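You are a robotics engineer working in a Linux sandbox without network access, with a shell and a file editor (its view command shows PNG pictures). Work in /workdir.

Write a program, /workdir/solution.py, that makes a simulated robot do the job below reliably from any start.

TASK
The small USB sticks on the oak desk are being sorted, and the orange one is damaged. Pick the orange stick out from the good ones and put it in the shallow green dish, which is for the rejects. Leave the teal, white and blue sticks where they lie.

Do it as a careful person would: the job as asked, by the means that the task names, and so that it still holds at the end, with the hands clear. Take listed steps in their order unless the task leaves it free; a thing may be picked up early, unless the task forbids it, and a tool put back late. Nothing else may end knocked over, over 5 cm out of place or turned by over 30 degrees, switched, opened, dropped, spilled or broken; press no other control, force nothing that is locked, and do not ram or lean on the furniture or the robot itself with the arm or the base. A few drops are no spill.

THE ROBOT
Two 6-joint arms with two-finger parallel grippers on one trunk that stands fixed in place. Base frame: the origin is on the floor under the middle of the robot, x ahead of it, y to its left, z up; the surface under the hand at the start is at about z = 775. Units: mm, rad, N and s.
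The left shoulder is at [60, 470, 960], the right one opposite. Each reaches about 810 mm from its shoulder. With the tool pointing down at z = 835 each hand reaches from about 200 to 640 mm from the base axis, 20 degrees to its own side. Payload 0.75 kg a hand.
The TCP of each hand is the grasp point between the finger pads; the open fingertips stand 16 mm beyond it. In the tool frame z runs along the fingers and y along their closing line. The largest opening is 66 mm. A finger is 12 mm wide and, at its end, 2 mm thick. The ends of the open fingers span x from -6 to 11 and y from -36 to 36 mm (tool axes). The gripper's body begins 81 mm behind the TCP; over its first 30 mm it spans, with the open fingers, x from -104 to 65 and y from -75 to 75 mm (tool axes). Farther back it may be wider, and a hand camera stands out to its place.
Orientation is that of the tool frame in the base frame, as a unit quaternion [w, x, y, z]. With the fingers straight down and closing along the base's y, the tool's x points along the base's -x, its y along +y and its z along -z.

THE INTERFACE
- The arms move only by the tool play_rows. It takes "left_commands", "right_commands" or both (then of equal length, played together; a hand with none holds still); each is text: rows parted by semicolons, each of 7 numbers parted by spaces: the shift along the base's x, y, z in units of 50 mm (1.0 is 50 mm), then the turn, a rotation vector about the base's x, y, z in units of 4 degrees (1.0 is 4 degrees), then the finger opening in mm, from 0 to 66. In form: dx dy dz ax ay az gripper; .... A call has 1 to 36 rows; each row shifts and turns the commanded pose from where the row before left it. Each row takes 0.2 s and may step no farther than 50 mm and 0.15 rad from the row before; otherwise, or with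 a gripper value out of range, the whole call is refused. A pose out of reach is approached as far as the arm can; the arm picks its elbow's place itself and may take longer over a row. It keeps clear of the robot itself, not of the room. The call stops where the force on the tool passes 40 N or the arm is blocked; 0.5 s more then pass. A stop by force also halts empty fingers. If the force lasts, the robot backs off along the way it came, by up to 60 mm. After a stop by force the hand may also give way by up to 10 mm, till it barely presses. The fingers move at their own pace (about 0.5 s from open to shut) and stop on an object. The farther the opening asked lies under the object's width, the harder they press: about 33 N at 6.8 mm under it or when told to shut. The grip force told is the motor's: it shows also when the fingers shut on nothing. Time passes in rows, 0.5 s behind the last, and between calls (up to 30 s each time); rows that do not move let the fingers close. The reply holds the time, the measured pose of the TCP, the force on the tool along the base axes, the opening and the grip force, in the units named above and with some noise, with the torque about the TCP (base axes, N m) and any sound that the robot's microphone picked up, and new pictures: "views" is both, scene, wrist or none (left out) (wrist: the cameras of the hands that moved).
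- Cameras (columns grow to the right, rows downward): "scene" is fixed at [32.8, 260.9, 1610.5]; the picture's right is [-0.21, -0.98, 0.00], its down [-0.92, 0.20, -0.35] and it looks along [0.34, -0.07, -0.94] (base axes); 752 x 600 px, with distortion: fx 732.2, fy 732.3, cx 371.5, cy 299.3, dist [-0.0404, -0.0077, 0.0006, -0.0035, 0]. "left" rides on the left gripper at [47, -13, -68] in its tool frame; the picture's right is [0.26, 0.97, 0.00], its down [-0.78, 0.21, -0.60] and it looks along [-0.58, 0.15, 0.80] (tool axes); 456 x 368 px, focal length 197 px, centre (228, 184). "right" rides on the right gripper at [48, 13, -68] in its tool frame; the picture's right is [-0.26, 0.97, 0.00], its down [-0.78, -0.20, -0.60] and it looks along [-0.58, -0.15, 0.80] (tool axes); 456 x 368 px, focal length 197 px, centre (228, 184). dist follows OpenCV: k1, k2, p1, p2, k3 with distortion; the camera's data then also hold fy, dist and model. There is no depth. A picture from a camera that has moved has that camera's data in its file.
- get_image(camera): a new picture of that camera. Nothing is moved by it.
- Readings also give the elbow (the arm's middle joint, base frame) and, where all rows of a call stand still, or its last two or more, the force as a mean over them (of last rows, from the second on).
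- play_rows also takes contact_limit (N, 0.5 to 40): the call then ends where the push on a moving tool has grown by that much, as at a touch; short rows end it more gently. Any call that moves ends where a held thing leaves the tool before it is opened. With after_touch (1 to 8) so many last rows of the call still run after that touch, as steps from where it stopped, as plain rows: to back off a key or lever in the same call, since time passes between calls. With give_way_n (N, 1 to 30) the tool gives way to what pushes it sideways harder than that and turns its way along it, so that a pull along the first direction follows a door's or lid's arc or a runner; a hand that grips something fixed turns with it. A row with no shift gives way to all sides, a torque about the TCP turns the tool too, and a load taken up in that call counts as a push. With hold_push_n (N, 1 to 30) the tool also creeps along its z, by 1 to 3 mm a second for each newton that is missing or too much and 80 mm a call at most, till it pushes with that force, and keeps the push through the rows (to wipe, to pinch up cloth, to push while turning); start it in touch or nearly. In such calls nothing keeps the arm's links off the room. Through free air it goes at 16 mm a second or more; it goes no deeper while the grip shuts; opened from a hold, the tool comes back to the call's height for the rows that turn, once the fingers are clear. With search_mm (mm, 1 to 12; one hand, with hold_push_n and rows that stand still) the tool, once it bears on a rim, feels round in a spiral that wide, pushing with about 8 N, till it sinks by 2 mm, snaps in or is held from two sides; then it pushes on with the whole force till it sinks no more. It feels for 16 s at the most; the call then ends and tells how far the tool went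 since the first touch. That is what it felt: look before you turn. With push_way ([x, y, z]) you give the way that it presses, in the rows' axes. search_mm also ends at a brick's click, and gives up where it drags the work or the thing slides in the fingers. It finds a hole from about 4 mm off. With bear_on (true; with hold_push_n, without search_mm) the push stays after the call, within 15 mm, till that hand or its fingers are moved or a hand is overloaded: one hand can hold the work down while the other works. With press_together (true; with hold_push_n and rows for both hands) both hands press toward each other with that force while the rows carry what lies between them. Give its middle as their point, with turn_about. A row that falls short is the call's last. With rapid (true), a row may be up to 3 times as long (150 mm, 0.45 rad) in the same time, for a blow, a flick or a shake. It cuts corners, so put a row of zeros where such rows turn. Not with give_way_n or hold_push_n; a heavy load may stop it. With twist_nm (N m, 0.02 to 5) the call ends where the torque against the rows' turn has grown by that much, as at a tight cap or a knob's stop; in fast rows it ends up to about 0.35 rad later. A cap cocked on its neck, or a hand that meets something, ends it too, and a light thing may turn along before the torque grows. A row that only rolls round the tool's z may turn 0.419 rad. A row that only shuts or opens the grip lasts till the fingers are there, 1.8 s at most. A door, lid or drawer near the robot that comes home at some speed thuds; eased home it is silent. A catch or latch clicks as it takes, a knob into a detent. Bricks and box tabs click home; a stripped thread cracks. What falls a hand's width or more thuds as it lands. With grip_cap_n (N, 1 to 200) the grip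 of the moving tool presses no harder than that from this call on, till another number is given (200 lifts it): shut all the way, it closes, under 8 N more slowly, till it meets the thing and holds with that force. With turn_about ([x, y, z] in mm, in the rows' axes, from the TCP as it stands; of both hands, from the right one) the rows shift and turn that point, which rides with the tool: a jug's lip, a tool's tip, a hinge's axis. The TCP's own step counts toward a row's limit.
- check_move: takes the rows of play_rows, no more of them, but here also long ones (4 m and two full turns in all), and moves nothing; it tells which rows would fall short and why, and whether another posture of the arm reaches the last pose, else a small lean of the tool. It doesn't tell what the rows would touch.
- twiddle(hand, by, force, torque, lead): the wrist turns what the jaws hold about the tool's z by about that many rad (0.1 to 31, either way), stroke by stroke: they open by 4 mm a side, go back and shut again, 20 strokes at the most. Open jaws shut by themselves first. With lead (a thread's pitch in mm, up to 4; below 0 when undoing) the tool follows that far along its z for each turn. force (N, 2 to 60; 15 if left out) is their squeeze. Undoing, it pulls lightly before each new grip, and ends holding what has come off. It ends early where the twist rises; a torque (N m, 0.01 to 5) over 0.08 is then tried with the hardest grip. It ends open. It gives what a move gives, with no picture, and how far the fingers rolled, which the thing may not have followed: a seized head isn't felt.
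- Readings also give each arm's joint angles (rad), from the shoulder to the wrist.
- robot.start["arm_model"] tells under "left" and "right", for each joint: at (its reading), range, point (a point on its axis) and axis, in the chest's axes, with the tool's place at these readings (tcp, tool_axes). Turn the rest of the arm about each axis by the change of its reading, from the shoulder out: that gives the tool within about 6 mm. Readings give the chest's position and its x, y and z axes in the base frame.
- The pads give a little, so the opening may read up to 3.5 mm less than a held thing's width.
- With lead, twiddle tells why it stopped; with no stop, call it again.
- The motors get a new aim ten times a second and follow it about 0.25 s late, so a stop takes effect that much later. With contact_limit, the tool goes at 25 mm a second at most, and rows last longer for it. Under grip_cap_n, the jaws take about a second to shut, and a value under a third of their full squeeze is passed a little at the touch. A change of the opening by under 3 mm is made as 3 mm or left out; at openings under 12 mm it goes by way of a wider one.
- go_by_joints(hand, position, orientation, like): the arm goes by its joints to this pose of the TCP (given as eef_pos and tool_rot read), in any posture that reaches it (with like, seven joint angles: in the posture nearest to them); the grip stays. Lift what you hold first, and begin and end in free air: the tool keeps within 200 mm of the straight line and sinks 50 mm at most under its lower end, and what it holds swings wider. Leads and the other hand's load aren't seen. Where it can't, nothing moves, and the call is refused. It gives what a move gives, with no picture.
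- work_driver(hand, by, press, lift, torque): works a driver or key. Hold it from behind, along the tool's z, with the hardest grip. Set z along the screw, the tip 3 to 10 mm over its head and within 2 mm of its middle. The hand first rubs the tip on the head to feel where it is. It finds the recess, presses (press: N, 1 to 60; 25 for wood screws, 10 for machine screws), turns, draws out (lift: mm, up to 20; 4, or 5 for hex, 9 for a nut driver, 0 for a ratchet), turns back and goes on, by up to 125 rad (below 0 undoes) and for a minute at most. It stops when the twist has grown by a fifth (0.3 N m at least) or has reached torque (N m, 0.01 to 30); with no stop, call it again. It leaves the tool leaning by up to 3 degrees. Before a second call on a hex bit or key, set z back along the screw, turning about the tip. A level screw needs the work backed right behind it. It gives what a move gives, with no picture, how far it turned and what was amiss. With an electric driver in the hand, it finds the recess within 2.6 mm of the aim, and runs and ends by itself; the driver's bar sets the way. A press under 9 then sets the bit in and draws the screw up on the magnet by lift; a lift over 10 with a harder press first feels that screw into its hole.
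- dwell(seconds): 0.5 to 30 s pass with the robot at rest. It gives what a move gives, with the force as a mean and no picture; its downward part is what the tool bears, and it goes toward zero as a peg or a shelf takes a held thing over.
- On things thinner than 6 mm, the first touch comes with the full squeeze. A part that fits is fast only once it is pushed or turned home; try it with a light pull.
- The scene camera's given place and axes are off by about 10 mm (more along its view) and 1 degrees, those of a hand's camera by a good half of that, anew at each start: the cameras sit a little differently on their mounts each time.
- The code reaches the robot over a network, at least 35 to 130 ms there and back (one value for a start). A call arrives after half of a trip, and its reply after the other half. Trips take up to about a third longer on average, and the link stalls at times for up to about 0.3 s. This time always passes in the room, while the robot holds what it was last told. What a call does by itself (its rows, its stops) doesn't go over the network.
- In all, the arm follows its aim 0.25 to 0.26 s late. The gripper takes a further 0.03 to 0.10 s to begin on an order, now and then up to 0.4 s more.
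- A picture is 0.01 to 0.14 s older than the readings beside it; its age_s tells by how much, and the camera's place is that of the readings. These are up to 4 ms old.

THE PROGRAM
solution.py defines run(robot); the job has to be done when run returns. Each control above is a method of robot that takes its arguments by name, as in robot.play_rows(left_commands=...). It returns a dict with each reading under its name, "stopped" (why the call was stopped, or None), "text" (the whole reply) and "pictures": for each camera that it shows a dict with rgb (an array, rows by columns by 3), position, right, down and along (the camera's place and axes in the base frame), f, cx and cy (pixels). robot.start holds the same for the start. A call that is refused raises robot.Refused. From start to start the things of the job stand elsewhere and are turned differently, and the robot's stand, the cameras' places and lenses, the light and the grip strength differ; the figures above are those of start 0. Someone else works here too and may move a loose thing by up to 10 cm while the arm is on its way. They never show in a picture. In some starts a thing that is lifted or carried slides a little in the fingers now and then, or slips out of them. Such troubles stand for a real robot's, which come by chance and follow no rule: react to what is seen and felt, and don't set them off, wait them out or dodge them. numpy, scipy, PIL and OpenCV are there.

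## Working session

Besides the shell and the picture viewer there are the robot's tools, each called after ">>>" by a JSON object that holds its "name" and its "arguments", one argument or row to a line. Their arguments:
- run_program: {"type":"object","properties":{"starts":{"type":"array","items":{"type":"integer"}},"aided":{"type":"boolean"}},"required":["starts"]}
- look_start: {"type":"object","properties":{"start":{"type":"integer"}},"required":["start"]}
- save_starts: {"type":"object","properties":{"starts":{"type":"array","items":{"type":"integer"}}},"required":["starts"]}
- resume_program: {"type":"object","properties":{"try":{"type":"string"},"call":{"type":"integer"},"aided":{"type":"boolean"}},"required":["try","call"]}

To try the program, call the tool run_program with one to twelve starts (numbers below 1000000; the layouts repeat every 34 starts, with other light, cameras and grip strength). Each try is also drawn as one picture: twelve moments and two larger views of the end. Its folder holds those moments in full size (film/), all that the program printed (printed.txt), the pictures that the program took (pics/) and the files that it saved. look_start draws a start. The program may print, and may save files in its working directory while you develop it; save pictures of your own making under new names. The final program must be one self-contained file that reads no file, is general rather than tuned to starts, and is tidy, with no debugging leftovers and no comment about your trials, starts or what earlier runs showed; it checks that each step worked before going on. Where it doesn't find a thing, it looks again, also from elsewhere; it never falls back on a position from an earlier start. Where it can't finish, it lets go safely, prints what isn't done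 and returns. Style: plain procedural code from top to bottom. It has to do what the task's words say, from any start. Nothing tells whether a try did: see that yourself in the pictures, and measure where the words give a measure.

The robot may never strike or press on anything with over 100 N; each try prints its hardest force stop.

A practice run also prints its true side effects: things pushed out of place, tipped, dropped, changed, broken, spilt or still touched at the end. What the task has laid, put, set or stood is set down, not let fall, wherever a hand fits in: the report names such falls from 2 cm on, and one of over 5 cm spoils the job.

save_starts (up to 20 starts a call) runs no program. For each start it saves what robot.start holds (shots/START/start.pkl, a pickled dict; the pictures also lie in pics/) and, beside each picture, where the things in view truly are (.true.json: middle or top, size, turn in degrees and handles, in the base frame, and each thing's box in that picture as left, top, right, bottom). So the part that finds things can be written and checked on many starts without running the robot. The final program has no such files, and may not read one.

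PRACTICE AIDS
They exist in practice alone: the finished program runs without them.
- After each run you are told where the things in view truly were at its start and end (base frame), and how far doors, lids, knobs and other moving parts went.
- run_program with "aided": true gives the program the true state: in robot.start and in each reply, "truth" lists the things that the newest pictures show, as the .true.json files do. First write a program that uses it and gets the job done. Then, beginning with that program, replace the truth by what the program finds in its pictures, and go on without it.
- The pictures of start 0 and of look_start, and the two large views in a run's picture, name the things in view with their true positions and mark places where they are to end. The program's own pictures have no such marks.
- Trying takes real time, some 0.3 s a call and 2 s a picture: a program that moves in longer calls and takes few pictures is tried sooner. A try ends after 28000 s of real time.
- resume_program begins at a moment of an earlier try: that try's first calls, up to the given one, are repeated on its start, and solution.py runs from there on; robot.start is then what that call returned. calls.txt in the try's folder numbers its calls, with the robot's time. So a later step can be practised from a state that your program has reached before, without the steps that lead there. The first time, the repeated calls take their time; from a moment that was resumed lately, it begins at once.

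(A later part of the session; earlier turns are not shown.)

```bash
cd /workdir && cat main.py
```

```text
"""Put the orange USB stick into the green dish.

The scene camera gives rough places. A hand camera, calibrated on its own
fingertips, guides the fingers the rest of the way; heights are found by touch.

A pose is [x, y, height, heading, tilt, lean]: the point between the fingertips
with its height over the desk, the way the hand faces, and how far the fingers
slant forward and sideways. Units are mm, rad and N.
"""
import itertools

import cv2
import numpy as np
from scipy.spatial.transform import Rotation

DESK_Z = 775.0
BODY_LENGTH, BODY_WIDTH, PLUG_LENGTH = 40.0, 18.0, 12.0
DISH_HALF = np.array([85.0, 60.0])
DISH_WALL, DISH_FLOOR = 6.0, 4.0
LANDING_HALF = np.array([32.0, 8.0])      # part of the dish that may be aimed at
WORK_MIDDLE, WORK_HALF = (450.0, 170.0), 500.0

SIDE = {"left": 1, "right": -1}
OTHER = {"left": "right", "right": "left"}
SHOULDER = {"left": np.array([60.0, 470.0, 960.0]), "right": np.array([60.0, -470.0, 960.0])}
FINGERS_DOWN = Rotation.from_euler("y", np.pi)
TIP_Z, TIP_CORNER_X = 16.0, 7.0           # fingertip and its corner nearest the camera, tool frame
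WRIST_TO_TIP = 216.0
EASY_REACH, FULL_REACH = 555.0, 590.0     # shoulder to wrist
MAX_PICK_TILT, MAX_PLACE_TILT = np.radians(33), np.radians(41)

WIDE_OPEN = 66.0
HOVER, CARRY, LOOKOUT = 110.0, 32.0, 220.0
APPROACH = (HOVER, 60.0, 28.0, 14.0)
PARK = (270.0, 520.0)                     # places for the left hand; mirrored for the right
LOOKOUTS = ((330.0, 440.0), (420.0, 320.0), (320.0, 190.0), (410.0, 70.0))
ATTEMPTS = 10


# ---------------------------------------------------------------- geometry

def direction(angle):
    return np.array([np.cos(angle), np.sin(angle)])


def axes(heading):
    """Matrix whose rows are the directions along and across a heading."""
    return np.array([direction(heading), direction(heading + np.pi / 2)])


def bearing(hand, xy):
    """Heading from the hand's shoulder to a place."""
    return np.arctan2(xy[1] - SHOULDER[hand][1], xy[0] - SHOULDER[hand][0])


def axis_turn(angle):
    """The angle between two lines, which look the same after half a turn."""
    return (angle + np.pi / 2) % np.pi - np.pi / 2


def tool_rotation(pose):
    return Rotation.from_euler("ZYX", pose[..., 3:] * [1, -1, 1]) * FINGERS_DOWN


def behind_tips(pose, distance):
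    """Base-frame point that far up the tool's axis from the fingertips."""
    point = pose[..., :3] - distance * tool_rotation(pose).apply([0.0, 0.0, 1.0])
    point[..., 2] += DESK_Z + TIP_CORNER_X * np.abs(np.sin(pose[..., 4]))
    return point


def stretch(hand, pose):
    """Distance from the shoulder to the wrist in a pose."""
    return np.linalg.norm(behind_tips(pose, WRIST_TO_TIP) - SHOULDER[hand], axis=-1)


def within_reach(hand, pose):
    """The pose, drawn toward the shoulder as far as the arm needs."""
    wrist = behind_tips(pose, WRIST_TO_TIP) - SHOULDER[hand]
    limit = FULL_REACH - 0.2 * np.clip(pose[2] - CARRY, 0, HOVER)
    excess = 1 - np.sqrt(limit ** 2 - wrist[2] ** 2) / np.linalg.norm(wrist[:2])
    return np.array([*(pose[:2] - max(excess, 0) * wrist[:2]), *pose[2:]])


# ------------------------------------------------------------------ vision

def sample(picture, points):
    """Colours (0 to 1) that a picture shows at a grid of base-frame points."""
    ray = points - picture["position"]
    depth = np.maximum(ray @ picture["along"], 1e-3)
    x, y = (np.clip(ray @ picture[axis] / depth, -1.5, 1.5) for axis in ("right", "down"))
    k1, k2, p1, p2, k3 = picture.get("dist", np.zeros(5))
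    r2 = x * x + y * y
    gain = 1 + r2 * (k1 + r2 * (k2 + r2 * k3))
    u = picture["cx"] + picture["f"] * (x * gain + 2 * p1 * x * y + p2 * (r2 + 2 * x * x))
    v = picture["cy"] + picture.get("fy", picture["f"]) * (y * gain + 2 * p2 * x * y + p1 * (r2 + 2 * y * y))
    rgb = cv2.remap(picture["rgb"], u.astype(np.float32), v.astype(np.float32), cv2.INTER_LINEAR)
    return cv2.GaussianBlur(rgb.astype(np.float32) / 255, (0, 0), 0.8)


def plan_view(picture, middle, half, height, step=1.0):
    """The picture seen from straight above (columns along x, rows along y), and its first pixel's place."""
    ticks = np.arange(-half, half + step, step)
    x, y = np.meshgrid(middle[0] + ticks, middle[1] + ticks)
    points = np.dstack([x, y, np.full_like(x, DESK_Z + height)])
    rgb = sample(picture, points)
    ray = points - picture["position"]
    rgb[np.hypot(ray[..., 0], ray[..., 1]) > -2.8 * ray[..., 2]] = 0    # seen too obliquely
    return rgb, points[0, 0, :2]


def hsv(rgb):
    hue, saturation, value = cv2.split(cv2.cvtColor(rgb, cv2.COLOR_RGB2HSV))
    return (hue + 60) % 360 - 60, saturation, value


def wood_and_green(rgb):
    hue, saturation, value = hsv(rgb)
    wood = (hue > 0) & (hue < 20) & (saturation > 0.3) & (value > 0.2)
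    green = (hue > 95) & (hue < 152) & (saturation > 0.18) & (value > 0.15)
    return wood, green


def rate_blob(outline, rgb, saturation, ground):
    """Middle, heading (toward the plug) and score from 0 to 1 of an orange blob as a stick's body."""
    middle, (a, b), angle = cv2.minAreaRect(outline)
    length, width = max(a, b) + 1, min(a, b) + 1
    if not (26 < length < 64 and 7 < width < 34 and length > 1.35 * width):
        return None
    x, y, columns, rows = cv2.boundingRect(outline)
    corner = np.array([max(x - 14, 0), max(y - 14, 0)])
    box = np.s_[corner[1]:y + rows + 14, corner[0]:x + columns + 14]
    outside = np.ones(ground[box].shape, np.uint8)
    cv2.drawContours(outside, [outline - corner], -1, 0, -1)
    away = cv2.distanceTransform(outside, cv2.DIST_L2, 3)
    ring = (away > 3) & (away < 10)
    backdrop = ring & ground[box]
    if backdrop.sum() < 0.35 * ring.sum():
        return None
    colour = np.median(rgb[box][away == 0], axis=0)
    if colour[1] - colour[2] < 0.11:      # white or grey under warm light
        return None
    contrast = (colour[:2] / np.maximum(np.median(rgb[box][backdrop], axis=0)[:2], 0.02)).max()
    headings = np.radians(angle + (90 if b > a else 0)) + np.array([0, np.pi])
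    ends = [np.median(cv2.getRectSubPix(saturation, (5, 5), tuple(middle + (length / 2 + 5) * direction(heading))))
            for heading in headings]
    has_plug = min(ends) < 0.62 * np.median(saturation[box][backdrop])
    score = (np.exp(-((length - BODY_LENGTH - 2) / 13) ** 2 - ((width - BODY_WIDTH - 2) / 9) ** 2)
             * np.clip((cv2.contourArea(outline) / (a * b) - 0.6) / 0.28, 0, 1)
             * np.clip((contrast - 1.0) / 0.9, 0, 1)
             * backdrop.sum() / ring.sum() * (1.0 if has_plug else 0.4))
    return np.array(middle), headings[np.argmin(ends)], score


def find_stick(picture, middle, half, least_score):
    """The best orange stick in a square of the desk: xy of its body, heading and score; or None."""
    rgb, origin = plan_view(picture, middle, half, 5.0)
    hue, saturation, value = hsv(rgb)
    ground = np.logical_or(*wood_and_green(rgb))
    yellowish = (hue < 88) & (rgb[..., 1] - rgb[..., 2] > 0.08) & (value > 0.25)
    disc = cv2.getStructuringElement(cv2.MORPH_ELLIPSE, (5, 5))
    best = None
    for least_hue in (20, 22, 26, 32):    # strong light turns both the desk and the stick yellower
        mask = cv2.morphologyEx((yellowish & (hue > least_hue)).astype(np.uint8), cv2.MORPH_OPEN, disc)
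        for outline in cv2.findContours(mask, cv2.RETR_EXTERNAL, cv2.CHAIN_APPROX_NONE)[0]:
            blob = rate_blob(outline, rgb, saturation, ground)
            if blob is not None and blob[2] > (best["score"] if best else least_score):
                best = {"xy": origin + blob[0], "heading": blob[1], "score": blob[2]}
    return best


def find_dish(picture, middle, half):
    """Fit the dish's outline over green and off wood, so that it may be partly hidden.

    Gives xy, heading, the share of the dish that is seen and the doubt about xy; or None.
    """
    step = 3.0
    rgb, origin = plan_view(picture, middle, half, 8.0, step)
    wood, green = wood_and_green(rgb)
    evidence = green.astype(np.float32) - wood
    ticks = step * np.arange(-35, 36)
    grid = np.dstack(np.meshgrid(ticks, ticks))
    headings = np.radians(np.arange(0, 180, 4))
    shapes = [(np.abs(grid @ axes(heading).T) < DISH_HALF).all(axis=2).astype(np.float32) for heading in headings]
    fits = np.array([cv2.filter2D(evidence, -1, shape / shape.sum(), borderType=cv2.BORDER_CONSTANT)
                     for shape in shapes])
    if fits.max() < 0.15:
        return None
    _, rows, columns = np.nonzero(fits > fits.max() - 0.012)
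    places = origin + step * np.column_stack([columns, rows])
    return {"xy": places.mean(axis=0), "heading": headings[fits.max(axis=(1, 2)).argmax()],
            "seen": fits.max(), "doubt": np.linalg.norm(places.std(axis=0))}


def room_in_dish(dish, xy):
    """How far inside the dish's wall a place is."""
    return (DISH_HALF - DISH_WALL - np.abs(axes(dish["heading"]) @ (xy - dish["xy"]))).min()


def lies_in_dish(stick, dish):
    ends = (-BODY_LENGTH / 2, BODY_LENGTH / 2 + PLUG_LENGTH)
    return all(room_in_dish(dish, stick["xy"] + end * direction(stick["heading"])) > -2 for end in ends)


def distance_to(mask, origin, places):
    """Distance from each place to the nearest marked pixel of a plan view."""
    away = cv2.distanceTransform((~mask).astype(np.uint8), cv2.DIST_L2, 3)
    pixels = np.clip(np.round(np.asarray(places) - origin).astype(int), 0, len(mask) - 1)
    return away[pixels[..., 1], pixels[..., 0]]


def finger_places(picture, stick):
    """Opening, and shift from the body's middle, that keep the fingers off the stick's neighbours."""
    rgb, origin = plan_view(picture, stick["xy"], 60, 5.0)
    hue, saturation, value = hsv(rgb)
    things = ((hue > 95) & (saturation > 0.18) & (value > 0.25)) | ((saturation < 0.18) & (value > 0.45))
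    frame = axes(stick["heading"])
    offsets = (np.dstack(np.meshgrid(np.arange(121.0), np.arange(121.0))) + origin - stick["xy"]) @ frame.T
    things &= np.abs(offsets[..., 1]) > BODY_WIDTH / 2 + 2
    things = cv2.morphologyEx(things.astype(np.uint8), cv2.MORPH_OPEN, np.ones((3, 3), np.uint8)) > 0
    options = []
    for opening, along, across in itertools.product((42, 36, 31, 27), (0, 6, -6, 11, -11), (0, 3, -3, 6, -6)):
        feet = [(along + a, across + side * (opening / 2 + 2)) for a in (-6, 0, 6) for side in (-1, 1)]
        outer = distance_to(things, origin, stick["xy"] + np.array(feet) @ frame).min() - 2
        inner = (opening - BODY_WIDTH) / 2 - abs(across)
        merit = min(inner, max(outer, 0), 9) + 0.05 * inner - 0.2 * abs(along) - 0.1 * abs(across)
        options.append((merit, opening, along, across))
    _, opening, along, across = max(options)
    return opening, np.array([along, across]) @ frame


def fingertip_corners(picture, position, rotation, gap):
    """Where the two grey fingertips appear in their own plane (tool x, y); None if one isn't seen."""
    x, y = np.meshgrid(np.arange(-22, 30, 0.4), np.arange(-62, 62, 0.4))
    plane = np.dstack([x, y, np.full_like(x, TIP_Z)])
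    rgb = sample(picture, plane @ rotation.as_matrix().T + position)
    chroma = np.ptp(rgb, axis=2)
    grey = (chroma < np.clip(0.45 * np.percentile(chroma, 60), 0.1, 0.25)) & (rgb.max(axis=2) < 0.75)
    grey = cv2.morphologyEx(grey.astype(np.uint8), cv2.MORPH_OPEN, np.ones((3, 3), np.uint8))
    labels = cv2.connectedComponents(grey, connectivity=4)[1]
    corners = []
    for side in (-1, 1):
        root = labels[(x < -15) & (side * y > gap / 2 + 12) & (labels > 0)]
        if root.size < 50:
            return None
        finger = labels == np.bincount(root).argmax()
        corners.append(plane[finger][np.argmax((x - 0.8 * side * y)[finger]), :2])
    return corners


# ------------------------------------------------------------------ motion

def read_tool(rig, hand):
    w, x, y, z = rig["reading"][hand + "_tool_rot"]
    return np.array(rig["reading"][hand + "_eef_pos"], float), Rotation.from_quat([x, y, z, w])


def read_pose(rig, hand):
    position, rotation = read_tool(rig, hand)
    pose = np.array([0, 0, 0, *((rotation * FINGERS_DOWN.inv()).as_euler("ZYX") * [1, -1, 1])])
    pose[:3] = position - behind_tips(pose, TIP_Z)
    return pose


def read_gap(rig, hand):
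    return rig["reading"][hand + "_finger_gap"]


def holding(rig, hand):
    return rig["gap"][hand] == 0 and 5 < read_gap(rig, hand) < BODY_WIDTH + 4


def command(rig, hand, aim, gap=None, pace=35.0, rest=1):
    """Take the commanded pose to aim in even rows of at most pace mm. False if the call was stopped."""
    if gap is not None:
        rig["gap"][hand] = gap
    start = rig["aim"][hand]
    turn = np.abs(aim[3:] - start[3:]).sum()
    count = int(np.clip(np.ceil(max(np.linalg.norm(aim[:3] - start[:3]) / pace, turn / 0.12)), 1, 72))
    path = np.linspace(start, aim, count + 1)
    rotations = tool_rotation(path)
    shifts = np.diff(behind_tips(path, TIP_Z), axis=0) / 50
    turns = np.degrees((rotations[1:] * rotations[:-1].inv()).as_rotvec()) / 4
    steps = np.vstack([np.hstack([shifts, turns]), np.zeros((rest, 6))])
    rows = [" ".join(f"{number:.4f}" for number in (*step, rig["gap"][hand])) for step in steps]
    for first in range(0, len(rows), 36):
        rig["reading"] = rig["robot"].play_rows(**{hand + "_commands": ";".join(rows[first:first + 36])})
        if rig["reading"]["stopped"]:
            rig["aim"][hand] = read_pose(rig, hand)
            return False
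    rig["aim"][hand] = aim
    return True


def move(rig, hand, pose, gap=None, pace=35.0, exact=False):
    """Move to a pose and tell whether the hand got there.

    The soft joints trail their command; exact carries the present lag over, which
    cancels it while the hand keeps going the same way.
    """
    pose = within_reach(hand, np.array(pose, float))
    aim = pose.copy()
    if exact:
        aim[:3] += np.clip(rig["aim"][hand][:3] - read_pose(rig, hand)[:3], -20, 20)
    return command(rig, hand, aim, gap, pace) and np.linalg.norm(read_pose(rig, hand)[:3] - pose[:3]) < 35


def set_opening(rig, hand, gap):
    command(rig, hand, rig["aim"][hand], gap, rest=3)


def rise(rig, hand, height, pace=20.0):
    """Go straight up until the fingertips are near that height."""
    pose = read_pose(rig, hand)
    for _ in range(3):
        short = height - read_pose(rig, hand)[2]
        if short < 12:
            return True
        pose[2] = max(height, rig["aim"][hand][2] + short / 2)
        move(rig, hand, pose, pace=pace)
    return height - read_pose(rig, hand)[2] < 12


def park(rig, hand):
    """Take the empty hand up and back to its own side, out of the other's way and the scene camera's view."""
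    pose = np.array([PARK[0], SIDE[hand] * PARK[1], LOOKOUT, 0, 0, 0])
    if np.linalg.norm(read_pose(rig, hand)[:3] - pose[:3]) < 35:
        return True
    return rise(rig, hand, 70) and any(move(rig, hand, pose, WIDE_OPEN) for _ in range(2))


def feel_down(rig, hand, xy, floor):
    """Step down over xy until the hand bears on something, then take the push off.

    Friction shows in the force too, so a touch is a rise in force together with a
    stall, and needs a bigger rise well above the floor. Gives the height over the floor, or None.
    """
    free_force = max(rig["reading"][hand + "_contact_force"][2], 4.0)
    for _ in range(24):
        before = read_pose(rig, hand)
        aim = rig["aim"][hand].copy()
        aim[:2] += np.clip(0.4 * (xy - before[:2]), -1.5, 1.5)
        aim[2] -= 2.5
        if not command(rig, hand, aim, rest=0):
            return None
        height = read_pose(rig, hand)[2]
        force = rig["reading"][hand + "_contact_force"][2]
        if height < floor - 12:
            return None
        if before[2] - height > 1.8:
            free_force = max(0.5 * (free_force + force), 3.0)
        elif before[2] - height < 1.0 and force > free_force + (3 if height < floor + 5 else 7):
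            command(rig, hand, np.array([*aim[:2], height, *aim[3:]]))
            return height - floor
    return None


# ----------------------------------------------------------------- looking

def look(rig, camera):
    """A new picture; that of a hand camera is corrected for the error of its mount."""
    picture = dict(rig["robot"].get_image(camera=camera)["pictures"][camera])
    if camera in rig["mount"]:
        picture["position"] = picture["position"] + read_tool(rig, camera)[1].apply(rig["mount"][camera])
    return picture


def calibrate(rig, hand, places):
    """Find the hand camera's mount error from its fingertips at two openings, over plain ground."""
    for xy in places:
        if hand in rig["mount"]:
            break
        seen, known = [], []
        for gap in (WIDE_OPEN, 38.0):
            if not move(rig, hand, [*xy, HOVER, 0, 0, 0], gap):
                break
            set_opening(rig, hand, gap)
            picture = look(rig, hand)
            position, rotation = read_tool(rig, hand)
            seen += fingertip_corners(picture, position, rotation, gap) or []
            known += [(TIP_CORNER_X, side * (read_gap(rig, hand) / 2 + 0.3)) for side in (-1, 1)]
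        if len(seen) < 4:
            continue
        seen, known = np.array(seen), np.array(known)
        seen_spread, known_spread = seen - seen.mean(axis=0), known - known.mean(axis=0)
        scale = (seen_spread * known_spread).sum() / (known_spread ** 2).sum()
        if 0.7 < scale < 1.4 and np.abs(seen_spread - scale * known_spread).max() < 1.8:
            given = rotation.inv().apply(picture["position"] - position)
            true = np.array([*known.mean(axis=0), TIP_Z]) - (np.array([*seen.mean(axis=0), TIP_Z]) - given) / scale
            rig["mount"][hand] = true - given
    return hand in rig["mount"]


def viewpoints(rig):
    """Pictures from ever more places: as things stand, with the arms aside, then with each hand touring the desk."""
    yield look(rig, "scene")
    if not (park(rig, "right") and park(rig, "left")):
        return
    yield look(rig, "scene")
    for hand in SIDE:
        yield look(rig, hand)
        for x, y in LOOKOUTS:
            move(rig, hand, [x, SIDE[hand] * y, LOOKOUT, 0, 0, 0], WIDE_OPEN)
            yield look(rig, hand)
            yield look(rig, "scene")
        if not park(rig, hand):
            return


def survey(rig):
    """Find the orange stick and the dish; each is None if no viewpoint shows it."""
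    stick = dish = None
    for picture in viewpoints(rig):
        new_stick = find_stick(picture, WORK_MIDDLE, WORK_HALF, stick["score"] if stick else 0.2)
        new_dish = find_dish(picture, WORK_MIDDLE, WORK_HALF)
        if new_stick:
            stick = new_stick
            stick["in_dish"] = bool(new_dish) and lies_in_dish(stick, new_dish)
        if new_dish and (dish is None or new_dish["seen"] > dish["seen"]):
            dish = new_dish
        if stick and stick["score"] > 0.45 and dish and dish["doubt"] < 12:
            break
    return stick, dish


# ---------------------------------------------------------------- planning

def strain(hand, poses):
    """Cost of the arm's stretch in these poses."""
    reach = stretch(hand, poses)
    return (np.maximum(reach - EASY_REACH, 0) / 12) ** 2 + 1000 * (reach > FULL_REACH)


def landing_place(hand, dish):
    """The dish's middle, or a place nearer to the shoulder if that is far off."""
    frame = axes(dish["heading"])
    to_shoulder = frame @ (SHOULDER[hand][:2] - dish["xy"])
    share = np.clip((np.linalg.norm(to_shoulder) - EASY_REACH) / 60, 0, 1)
    return dish["xy"] + share * np.clip(to_shoulder, -LANDING_HALF, LANDING_HALF) @ frame


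def plan_place(hand, xy, grasp):
    """Cost and pose for setting down at xy: facing outward, with the stick as level as the reach allows."""
    tilts = np.arange(grasp[4], MAX_PLACE_TILT, np.radians(1))
    poses = np.array([[*xy, CARRY, bearing(hand, xy), tilt, grasp[5]] for tilt in tilts])
    costs = strain(hand, poses) + ((tilts - grasp[4]) / np.radians(6)) ** 2
    return costs.min(), poses[costs.argmin()]


def plan_grasp(hand, stick, dish):
    """Cost and pose of the best grasp across the stick's body, slanted only as far as the reach demands."""
    outward = bearing(hand, stick["xy"])
    square = outward + axis_turn(stick["heading"] - outward)
    tilts = np.arange(0, MAX_PICK_TILT + 0.01, np.radians(3))
    landing = landing_place(hand, dish)
    placing = [min(plan_place(hand, landing, np.array([0, 0, 0, 0, tilt, 0]))[0], 100) for tilt in tilts]
    flip, skew, step, lean = np.array(list(itertools.product(
        (0, -np.pi, np.pi), np.radians(np.arange(-30, 31, 6)), range(len(tilts)), np.radians([0, 4, -4, 8, -8])))).T
    step = step.astype(int)
    heading = square + flip + skew
    poses = np.column_stack([np.tile([*stick["xy"], 0], (len(step), 1)), heading, tilts[step], lean])
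    costs = (strain(hand, poses) + np.array(placing)[step] + (tilts[step] / np.radians(15)) ** 2
             + (skew / np.radians(7)) ** 2 + (lean / np.radians(3)) ** 2 + (heading - outward / 2) ** 2 / 4
             + 1000 * (np.abs(heading - outward) > 2.2) + 1000 * (np.abs(heading) > 2.6))
    return costs.min(), poses[costs.argmin()]


# ----------------------------------------------------------------- the job

def approach(rig, hand, stick, dish):
    """Come down around the stick in stages, looking at each and starting over if it has been moved.

    Gives the grasp pose with the fingertips just over it, or None.
    """
    stage, opening, shift = 0, WIDE_OPEN, np.zeros(2)
    cost, grasp = plan_grasp(hand, stick, dish)
    for _ in range(18):
        grasp[:3] = [*(stick["xy"] + shift), APPROACH[stage]]
        if cost >= 1000 or not move(rig, hand, grasp, opening, 35.0 if stage == 0 else 15.0, exact=stage >= 2):
            return None
        picture = look(rig, hand)
        seen = find_stick(picture, stick["xy"], 50, 0.08) or find_stick(picture, stick["xy"], 160, 0.25)
        if seen is None and stage == 0:
            return None
        steady = (seen is not None and np.linalg.norm(seen["xy"] - stick["xy"]) < (25, 14, 9, 7)[stage]
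                  and abs(axis_turn(seen["heading"] - stick["heading"])) < np.radians(12))
        stick = seen or stick
        if not steady:
            stage, opening, shift = 0, WIDE_OPEN, np.zeros(2)
            cost, grasp = plan_grasp(hand, stick, dish)
            rise(rig, hand, 70)
            continue
        if stage == 0:
            cost, grasp = plan_grasp(hand, stick, dish)
            opening, shift = finger_places(picture, stick)
        grasp[:2] = stick["xy"] + shift
        along, across = np.abs(axes(grasp[3]) @ (grasp[:2] - read_pose(rig, hand)[:2]))
        if stage == len(APPROACH) - 1 and along < 5 and across < 2.5:
            return grasp
        if stage < 2 or (stage == 2 and along < 10 and across < 6):
            stage += 1
    return None


def pick(rig, hand, stick, dish):
    """Grip the stick and lift it a little. Gives the grasp pose, or None with the hand empty."""
    grasp = approach(rig, hand, stick, dish)
    if grasp is None:
        return None
    opening = rig["gap"][hand]
    height = feel_down(rig, hand, grasp[:2], DISH_FLOOR if stick["in_dish"] else 0.0)
    if height is None or height > 7:
        return None
    seen = find_stick(look(rig, hand), grasp[:2], 60, 0.02)
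    if seen is not None:
        along, across = np.abs(axes(grasp[3]) @ (seen["xy"] - read_pose(rig, hand)[:2]))
        if along > 17 or across > opening / 2 - 5:
            return None
    set_opening(rig, hand, 0.0)
    if holding(rig, hand) and rise(rig, hand, CARRY, pace=10.0) and holding(rig, hand):
        return grasp
    return None


def let_go(rig, hand):
    """Open just enough to free the stick and draw the fingers up."""
    set_opening(rig, hand, BODY_WIDTH + 14)
    rise(rig, hand, 70, pace=12.0)


def see_dish(rig, hand, near):
    """The dish as the hand camera shows it, or else the scene camera."""
    dish = find_dish(look(rig, hand), near, 210)
    if dish is None or dish["doubt"] > 25:
        dish = find_dish(look(rig, "scene"), near, 300) or dish
    return dish


def put_in_dish(rig, hand, grasp, dish):
    """Carry the stick low over the desk and set it down in the dish, following the dish if it is moved."""
    for _ in range(8):
        cost, pose = plan_place(hand, landing_place(hand, dish), grasp)
        if cost >= 1000 or not holding(rig, hand) or not rise(rig, hand, CARRY, pace=10.0):
            return
        move(rig, hand, pose, pace=20.0)
        if not holding(rig, hand):
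            return
        seen = see_dish(rig, hand, pose[:2])
        if seen is None:
            move(rig, hand, [*(pose[:2] + grasp[:2]) / 2, *pose[2:]], pace=20.0)
            dish = see_dish(rig, hand, pose[:2]) or dish
            continue
        dish = seen
        if np.linalg.norm(landing_place(hand, dish) - read_pose(rig, hand)[:2]) > 14:
            continue
        pose[:3] = [*landing_place(hand, dish), DISH_FLOOR + 8]
        if not move(rig, hand, pose, pace=8.0):
            continue
        height = feel_down(rig, hand, pose[:2], DISH_FLOOR)
        if height is None or not holding(rig, hand):
            continue
        seen = see_dish(rig, hand, pose[:2])
        if seen is not None and room_in_dish(seen, read_pose(rig, hand)[:2]) > 32:
            let_go(rig, hand)
            return
        dish = seen or dish


def put_on_desk(rig, hand, grasp):
    """Set the stick down on bare desk, toward the dish if there is room, so that either hand can go on from there."""
    picture = look(rig, "scene")
    dish = find_dish(picture, WORK_MIDDLE, WORK_HALF)
    pose = grasp.copy()
    if dish is not None:
        rgb, origin = plan_view(picture, grasp[:2], 500, 5.0)
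        hue, saturation, value = hsv(rgb)
        things = ((hue > 95) & (saturation > 0.25) & (value > 0.3)) | ((saturation < 0.15) & (value > 0.8))
        things = cv2.morphologyEx(things.astype(np.uint8), cv2.MORPH_OPEN, np.ones((7, 7), np.uint8)) > 0
        for xy in np.linspace(grasp[:2], dish["xy"], 30):
            cost, option = plan_place(hand, xy, grasp)
            if cost < 5 and room_in_dish(dish, xy) < -75 and distance_to(things, origin, xy) > 65:
                pose = option
    for _ in range(3):
        rise(rig, hand, CARRY, pace=10.0)
        move(rig, hand, [*pose[:2], CARRY, *pose[3:]], pace=20.0)
        move(rig, hand, [*pose[:2], 10.0, *pose[3:]], pace=8.0)
        if not holding(rig, hand) or feel_down(rig, hand, pose[:2], 0.0) is not None:
            break
        pose = grasp
    let_go(rig, hand)


def sort_out(rig):
    """Work until a fresh look shows the stick in the dish. Gives what is amiss, or None."""
    for attempt in range(ATTEMPTS + 1):
        stick, dish = survey(rig)
        if stick is None or dish is None:
            return "the orange stick was not found" if stick is None else "the green dish was not found"
        if stick["in_dish"]:
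            return None
        cost, hand = min((plan_grasp(hand, stick, dish)[0], hand) for hand in SIDE)
        if cost >= 1000:
            return "the orange stick is out of reach"
        if attempt == ATTEMPTS:
            break
        if not park(rig, OTHER[hand]):
            return f"the {OTHER[hand]} arm could not be moved out of the way"
        between = (stick["xy"] + dish["xy"]) / 2
        if not calibrate(rig, hand, (stick["xy"], between, dish["xy"], stick["xy"] + [50, 0])):
            print(f"The {hand} camera did not show its fingertips clearly; going by its given place.")
        grasp = pick(rig, hand, stick, dish)
        if grasp is None:
            print("The stick was not picked up; looking again.")
        else:
            put_in_dish(rig, hand, grasp, dish)
            if holding(rig, hand):
                put_on_desk(rig, hand, grasp)
        if rig["gap"][hand] == 0:
            let_go(rig, hand)
        park(rig, hand)
    return f"{ATTEMPTS} attempts did not get it there"


def run(robot):
    rig = {"robot": robot, "reading": robot.start, "mount": {}}
    rig["aim"] = {hand: read_pose(rig, hand) for hand in SIDE}
    rig["gap"] = {hand: WIDE_OPEN for hand in SIDE}
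    try:
        amiss = sort_out(rig)
    except robot.Refused as refusal:
        amiss = f"a call was refused ({refusal})"
    if amiss is None:
        print("Done: the orange stick lies in the green dish.")
    else:
        print(f"Not done: the orange stick is not known to be in the dish, because {amiss}.")
```

```bash
cd /workdir && cat suffix.py && cat dev.py && ls runs && diff <(cat main.py suffix.py) solution.py && echo same
```

```text
# ===== development wrapper (not part of the final file)
import pickle as _pk
_L=[];_T=[]
def _f(v):
        if 'robot' in v or 'rgb' in v: return ''
        return '{'+' '.join(f'{k}={_f(x)}' for k,x in v.items())+'}'
    if isinstance(v,(tuple,list)): return '('+' '.join(_f(x) for x in v)+')'
    if isinstance(v,np.ndarray):
        if v.shape==(6,): v=np.array([*v[:3],*np.degrees(v[3:])])
        return '['+' '.join('%.1f'%x for x in v.ravel())+']'
    if isinstance(v,(float,np.floating)): return '%.2f'%v
    return str(v)
def _wrap(name,args=True):
    g=globals()[name]
    def w(*a,**k):
        r=g(*a,**k); _T.append(f"  {name}({' '.join(_f(x) for x in a) if args else ''}) -> {_f(r)}"); return r
    globals()[name]=w
for _n in ('find_stick','find_dish','finger_places','fingertip_corners'): _wrap(_n,False)
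for _n in ('feel_down','survey','pick','put_in_dish','put_on_desk'): _wrap(_n,False)
_cmd=command
def command(rig,hand,aim,*a,**k):
    ok=_cmd(rig,hand,aim,*a,**k); r=rig['reading']
    _T.append(f"t{r['t']:.1f} {hand[0]} aim{_f(aim)} at{_f(read_pose(rig,hand))} F{r[hand+'_contact_force']} gap {r[hand+'_finger_gap']} {(r['stopped'] or '')[:150]}")
    return ok
_look=look
def look(rig,camera):
    p=_look(rig,camera); _L.append((len(_T),camera,p,{k:v for k,v in rig['reading'].items() if k!='pictures'},dict(rig['mount']))); _T.append(f' look#{len(_L)-1} {camera}'); return p
_cal=calibrate
def calibrate(rig,hand,places):
    r=_cal(rig,hand,places); _T.append(f'  mount {_f(rig["mount"])}'); return r
_run=run
def run(robot):
    try: _run(robot)
    finally:
        open('trace.txt','w').write('\n'.join(_T)+'\n'); _pk.dump(_L,open('looks.pkl','wb'))
import pickle,json,glob,numpy as np,os,cv2
def starts(): return sorted(int(os.path.basename(p)) for p in glob.glob('shots/*'))
def load(i):
    s=pickle.load(open(f'shots/{i}/start.pkl','rb'))
    th=[]
    for c in ['scene','left','right']:
        for t in json.load(open(f'shots/{i}/pics/000_{c}.true.json'))['things']:
            if 'centre' in t and not any(t['name']==u['name'] and t['centre']==u['centre'] for u in th): th.append(t)
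    return s,th
def project(p,P):
    d=np.asarray(P,float)-p['position']
    z=d@np.asarray(p['along']);x=d@np.asarray(p['right'])/z;y=d@np.asarray(p['down'])/z
    k1,k2,p1,p2,k3=p.get('dist',[0]*5)
    r2=x*x+y*y;g=1+k1*r2+k2*r2*r2+k3*r2**3
    u=x*g+2*p1*x*y+p2*(r2+2*x*x);v=y*g+p1*(r2+2*y*y)+2*p2*x*y
    return np.stack([p['cx']+p['f']*u,p['cy']+p.get('fy',p['f'])*v],-1)
def top(p,c,half,z,s=1.0):
    n=int(2*half/s)
    g=(np.arange(n)-n/2+.5)*s
    X,Y=np.meshgrid(c[0]-g,c[1]-g,indexing='ij')
    uv=project(p,np.stack([X,Y,np.full_like(X,z)],-1)).astype(np.float32)
    return cv2.remap(p['rgb'],uv[...,0],uv[...,1],cv2.INTER_LINEAR)
def grid(ims,n):
    ims=list(ims)
    while len(ims)%n: ims.append(np.zeros_like(ims[0]))
    return np.vstack([np.hstack(ims[i:i+n]) for i in range(0,len(ims),n)])
003_start0
004_start13
004_start26
004_start4
004_start8
same
```

>>> {"name": "run_program", "arguments": {
  "starts": [13,3,26,4]
}}

```text
start 13: the program ran to its end; ended at 52 s after 46 calls; force stops 0; side effects: none; picture: runs/008_start13/film.png
truly, at the start (base frame, mm): USB stick middle [279.0, 136.0, 779.0], turned -31.0 degrees; coin dish top [359.0, -130.0, 778.0], turned 148.0 degrees; USB stick middle [403.0, 179.0, 779.0], turned 73.0 degrees; USB stick middle [391.0, 281.0, 779.0], turned 3.0 degrees; coin dish middle [359.0, -130.0, 781.0], turned 148.0 degrees; USB stick middle [287.0, 289.0, 779.0], turned 123.0 degrees; laptop lid middle [635.0, 285.0, 793.0], turned to -0.0 degrees (shut 0.0, open 100.0); laptop middle [636.0, 285.0, 782.0], turned -91.0 degrees; label printer print key middle [640.0, -151.0, 877.0], slid to -0.0 (shut 0.0, open 3.0); computer mouse middle [212.0, 265.0, 685.0], turned -72.0 degrees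; mouse pad middle [218.0, 240.0, 666.0], turned -87.0 degrees; label printer middle [696.0, -97.0, 825.0], turned -87.0 degrees; label printer lid middle [740.0, -95.0, 893.0], turned to -0.0 degrees (shut 0.0, open 80.0); keyboard pad3 key middle [198.0, 441.0, 682.0], slid to -0.0 (shut 0.0, open 3.0)
truly, at the end (base frame, mm): USB stick middle [357.0, -124.0, 783.0], turned -38.0 degrees; coin dish top [353.0, -130.0, 778.0], turned 148.0 degrees; USB stick middle [287.0, 289.0, 779.0], turned 123.0 degrees; keyboard pad1 key middle [195.0, 489.0, 682.0], slid to -0.0 (shut 0.0, open 3.0); keyboard pad2 key middle [197.0, 465.0, 682.0], slid to -0.0 (shut 0.0, open 3.0); keyboard pad3 key middle [198.0, 441.0, 682.0], slid to -0.0 (shut 0.0, open 3.0); USB stick middle [391.0, 281.0, 779.0], turned 3.0 degrees; keyboard tray middle [280.0, 552.0, 655.0], slid to 170.0 (shut 0.0, open 200.0); keyboard middle [190.0, 624.0, 672.0], turned -87.0 degrees; computer middle [633.0, 670.0, 1000.0], turned -87.0 degrees; computer mouse middle [212.0, 265.0, 685.0], turned -72.0 degrees; USB stick middle [403.0, 179.0, 779.0], turned 73.0 degrees
truly, parts that move: laptop lid turns from 0 (shut) to 100 (open) degrees: -0 at the start, -0 to -0 on the way, -0 at the end; label printer print key slides from 0 (shut) to 3 (open) mm: -0 at the start, -0 to -0 on the way, -0 at the end; label printer lid turns from 0 (shut) to 80 (open) degrees: -0 at the start, -0 to -0 on the way, -0 at the end; keyboard pad3 key slides from 0 (shut) to 3 (open) mm: -0 at the start, -0 to -0 on the way, -0 at the end; keyboard pad1 key slides from 0 (shut) to 3 (open) mm: -0 at the start, -0 to -0 on the way, -0 at the end; keyboard pad2 key slides from 0 (shut) to 3 (open) mm: -0 at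 the start, -0 to -0 on the way, -0 at the end; keyboard tray slides from 0 (shut) to 200 (open) mm: 170 at the start, 170 to 170 on the way, 170 at the end; keyboard pad0 key slides from 0 (shut) to 3 (open) mm: -0 at the start, -0 to -0 on the way, -0 at the end
Done: the orange stick lies in the green dish.

start 3: the program ran to its end; ended at 51 s after 51 calls; force stops 0; side effects: none; picture: runs/008_start3/film.png
truly, at the start (base frame, mm): USB stick middle [460.0, 205.0, 779.0], turned 85.0 degrees; coin dish top [470.0, 35.0, 778.0], turned -7.0 degrees; coin dish middle [470.0, 35.0, 781.0], turned -7.0 degrees; USB stick middle [338.0, 356.0, 779.0], turned 125.0 degrees; USB stick middle [443.0, 352.0, 779.0], turned 5.0 degrees; USB stick middle [459.0, 250.0, 779.0], turned 75.0 degrees; label printer print key middle [703.0, -29.0, 877.0], slid to -0.0 (shut 0.0, open 3.0); computer mouse middle [260.0, 371.0, 685.0], turned -70.0 degrees; mouse pad middle [267.0, 346.0, 666.0], turned -85.0 degrees; label printer middle [757.0, 26.0, 825.0], turned -85.0 degrees; laptop lid middle [683.0, 406.0, 793.0], turned to -0.0 degrees (shut 0.0, open 100.0)
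truly, at the end (base frame, mm): USB stick middle [440.0, 45.0, 783.0], turned 40.0 degrees; coin dish top [467.0, 34.0, 778.0], turned -7.0 degrees; USB stick middle [338.0, 356.0, 779.0], turned 125.0 degrees; keyboard pad3 key middle [240.0, 547.0, 682.0], slid to -0.0 (shut 0.0, open 3.0); USB stick middle [443.0, 352.0, 779.0], turned 5.0 degrees; computer mouse middle [260.0, 371.0, 685.0], turned -70.0 degrees; keyboard tray middle [318.0, 660.0, 655.0], slid to 170.0 (shut 0.0, open 200.0); mouse pad middle [267.0, 346.0, 666.0], turned -85.0 degrees; keyboard middle [226.0, 729.0, 672.0], turned -85.0 degrees; USB stick middle [459.0, 250.0, 779.0], turned 75.0 degrees
truly, parts that move: label printer print key slides from 0 (shut) to 3 (open) mm: -0 at the start, -0 to -0 on the way, -0 at the end; laptop lid turns from 0 (shut) to 100 (open) degrees: -0 at the start, -0 to -0 on the way, -0 at the end; label printer lid turns from 0 (shut) to 80 (open) degrees: -0 at the start, -0 to -0 on the way, -0 at the end; keyboard pad3 key slides from 0 (shut) to 3 (open) mm: -0 at the start, -0 to -0 on the way, -0 at the end; keyboard tray slides from 0 (shut) to 200 (open) mm: 170 at the start, 170 to 170 on the way, 170 at the end
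Done: the orange stick lies in the green dish.

start 26: the program ran to its end; ended at 79 s after 74 calls; force stops 0; side effects: none; picture: runs/008_start26/film.png
truly, at the start (base frame, mm): USB stick middle [503.0, 41.0, 779.0], turned 127.0 degrees; coin dish top [424.0, -101.0, 778.0], turned 37.0 degrees; coin dish middle [424.0, -101.0, 781.0], turned 37.0 degrees; USB stick middle [386.0, 205.0, 779.0], turned 125.0 degrees; USB stick middle [490.0, 200.0, 779.0], turned 5.0 degrees; USB stick middle [505.0, 98.0, 779.0], turned 75.0 degrees; label printer print key middle [740.0, -103.0, 877.0], slid to -0.0 (shut 0.0, open 3.0); computer mouse middle [301.0, 301.0, 685.0], turned -70.0 degrees; mouse pad middle [308.0, 276.0, 666.0], turned -85.0 degrees
truly, at the end (base frame, mm): USB stick middle [405.0, -120.0, 783.0], turned 137.0 degrees; coin dish top [425.0, -103.0, 778.0], turned 37.0 degrees; keyboard pad1 key middle [279.0, 525.0, 682.0], slid to -0.0 (shut 0.0, open 3.0); keyboard pad0 key middle [255.0, 523.0, 682.0], slid to -0.0 (shut 0.0, open 3.0); keyboard pad2 key middle [281.0, 501.0, 682.0], slid to -0.0 (shut 0.0, open 3.0); keyboard pad3 key middle [283.0, 477.0, 682.0], slid to -0.0 (shut 0.0, open 3.0); keyboard middle [270.0, 660.0, 672.0], turned -85.0 degrees; keyboard tray middle [362.0, 590.0, 655.0], slid to 170.0 (shut 0.0, open 200.0); computer mouse middle [301.0, 301.0, 685.0], turned -70.0 degrees; USB stick middle [386.0, 205.0, 779.0], turned 125.0 degrees; mouse pad middle [308.0, 276.0, 666.0], turned -85.0 degrees
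truly, parts that move: label printer print key slides from 0 (shut) to 3 (open) mm: -0 at the start, -0 to -0 on the way, -0 at the end; keyboard pad1 key slides from 0 (shut) to 3 (open) mm: -0 at the start, -0 to -0 on the way, -0 at the end; keyboard pad0 key slides from 0 (shut) to 3 (open) mm: -0 at the start, -0 to -0 on the way, -0 at the end; keyboard pad2 key slides from 0 (shut) to 3 (open) mm: -0 at the start, -0 to -0 on the way, -0 at the end; keyboard pad3 key slides from 0 (shut) to 3 (open) mm: -0 at the start, -0 to -0 on the way, -0 at the end; keyboard tray slides from 0 (shut) to 200 (open) mm: 170 at the start, 170 to 170 on the way, 170 at the end; label printer lid turns from 0 (shut) to 80 (open) degrees: -0 at the start, -0 to -0 on the way, -0 at the end; laptop lid turns from 0 (shut) to 100 (open) degrees: -0 at the start, -0 to -0 on the way, -0 at the end
The stick was not picked up; looking again.
Done: the orange stick lies in the green dish.

start 4: the program ran to its end; ended at 47 s after 44 calls; force stops 0; side effects: none; picture: runs/008_start4/film.png
truly, at the start (base frame, mm): USB stick middle [396.0, 438.0, 779.0], turned 109.0 degrees; coin dish top [502.0, 239.0, 778.0], turned -83.0 degrees; USB stick middle [443.0, 494.0, 779.0], turned 125.0 degrees; USB stick middle [547.0, 488.0, 779.0], turned 5.0 degrees; USB stick middle [562.0, 387.0, 779.0], turned 75.0 degrees; keyboard pad3 key middle [361.0, 524.0, 682.0], slid to -0.0 (shut 0.0, open 3.0); keyboard pad6 key middle [385.0, 526.0, 682.0], slid to -0.0 (shut 0.0, open 3.0); coin dish middle [502.0, 239.0, 781.0], turned -83.0 degrees; computer mouse middle [378.0, 348.0, 685.0], turned -70.0 degrees; keyboard pad2 key middle [359.0, 548.0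, 682.0], slid to -0.0 (shut 0.0, open 3.0); keyboard pad5 key middle [383.0, 550.0, 682.0], slid to -0.0 (shut 0.0, open 3.0); keyboard pad1 key middle [357.0, 572.0, 682.0], slid to -0.0 (shut 0.0, open 3.0); keyboard pad4 key middle [381.0, 574.0, 682.0], slid to -0.0 (shut 0.0, open 3.0); keyboard pad0 key middle [333.0, 570.0, 682.0], slid to -0.0 (shut 0.0, open 3.0); mouse pad middle [385.0, 323.0, 666.0], turned -85.0 degrees; keyboard enter key middle [358.0, 643.0, 682.0], slid to -0.0 (shut 0.0, open 3.0)
truly, at the end (base frame, mm): USB stick middle [501.0, 244.0, 783.0], turned 61.0 degrees; coin dish top [502.0, 239.0, 778.0], turned -83.0 degrees; USB stick middle [443.0, 494.0, 779.0], turned 125.0 degrees; keyboard pad0 key middle [333.0, 570.0, 682.0], slid to -0.0 (shut 0.0, open 3.0); keyboard pad3 key middle [361.0, 524.0, 682.0], slid to -0.0 (shut 0.0, open 3.0); keyboard pad2 key middle [359.0, 548.0, 682.0], slid to -0.0 (shut 0.0, open 3.0); keyboard pad1 key middle [357.0, 572.0, 682.0], slid to -0.0 (shut 0.0, open 3.0); keyboard pad6 key middle [385.0, 526.0, 682.0], slid to -0.0 (shut 0.0, open 3.0); keyboard pad5 key middle [383.0, 550.0, 682.0], slid to -0.0 (shut 0.0, open 3.0); keyboard pad4 key middle [381.0, 574.0, 682.0], slid to -0.0 (shut 0.0, open 3.0); USB stick middle [547.0, 488.0, 779.0], turned 5.0 degrees; keyboard enter key middle [358.0, 643.0, 682.0], slid to -0.0 (shut 0.0, open 3.0); computer mouse middle [378.0, 348.0, 685.0], turned -70.0 degrees; keyboard middle [348.0, 707.0, 672.0], turned -85.0 degrees; USB stick middle [562.0, 387.0, 779.0], turned 75.0 degrees; keyboard n key middle [326.0, 744.0, 682.0], slid to -0.0 (shut 0.0, open 3.0)
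truly, parts that move: keyboard pad3 key slides from 0 (shut) to 3 (open) mm: -0 at the start, -0 to -0 on the way, -0 at the end; keyboard pad6 key slides from 0 (shut) to 3 (open) mm: -0 at the start, -0 to -0 on the way, -0 at the end; keyboard pad2 key slides from 0 (shut) to 3 (open) mm: -0 at the start, -0 to -0 on the way, -0 at the end; keyboard pad5 key slides from 0 (shut) to 3 (open) mm: -0 at the start, -0 to -0 on the way, -0 at the end; keyboard pad1 key slides from 0 (shut) to 3 (open) mm: -0 at the start, -0 to -0 on the way, -0 at the end; keyboard pad4 key slides from 0 (shut) to 3 (open) mm: -0 at the start, -0 to -0 on the way, -0 at the end; keyboard pad0 key slides from 0 (shut) to 3 (open) mm: -0 at the start, -0 to -0 on the way, -0 at the end; keyboard enter key slides from 0 (shut) to 3 (open) mm: -0 at the start, -0 to -0 on the way, -0 at the end
Done: the orange stick lies in the green dish.
```

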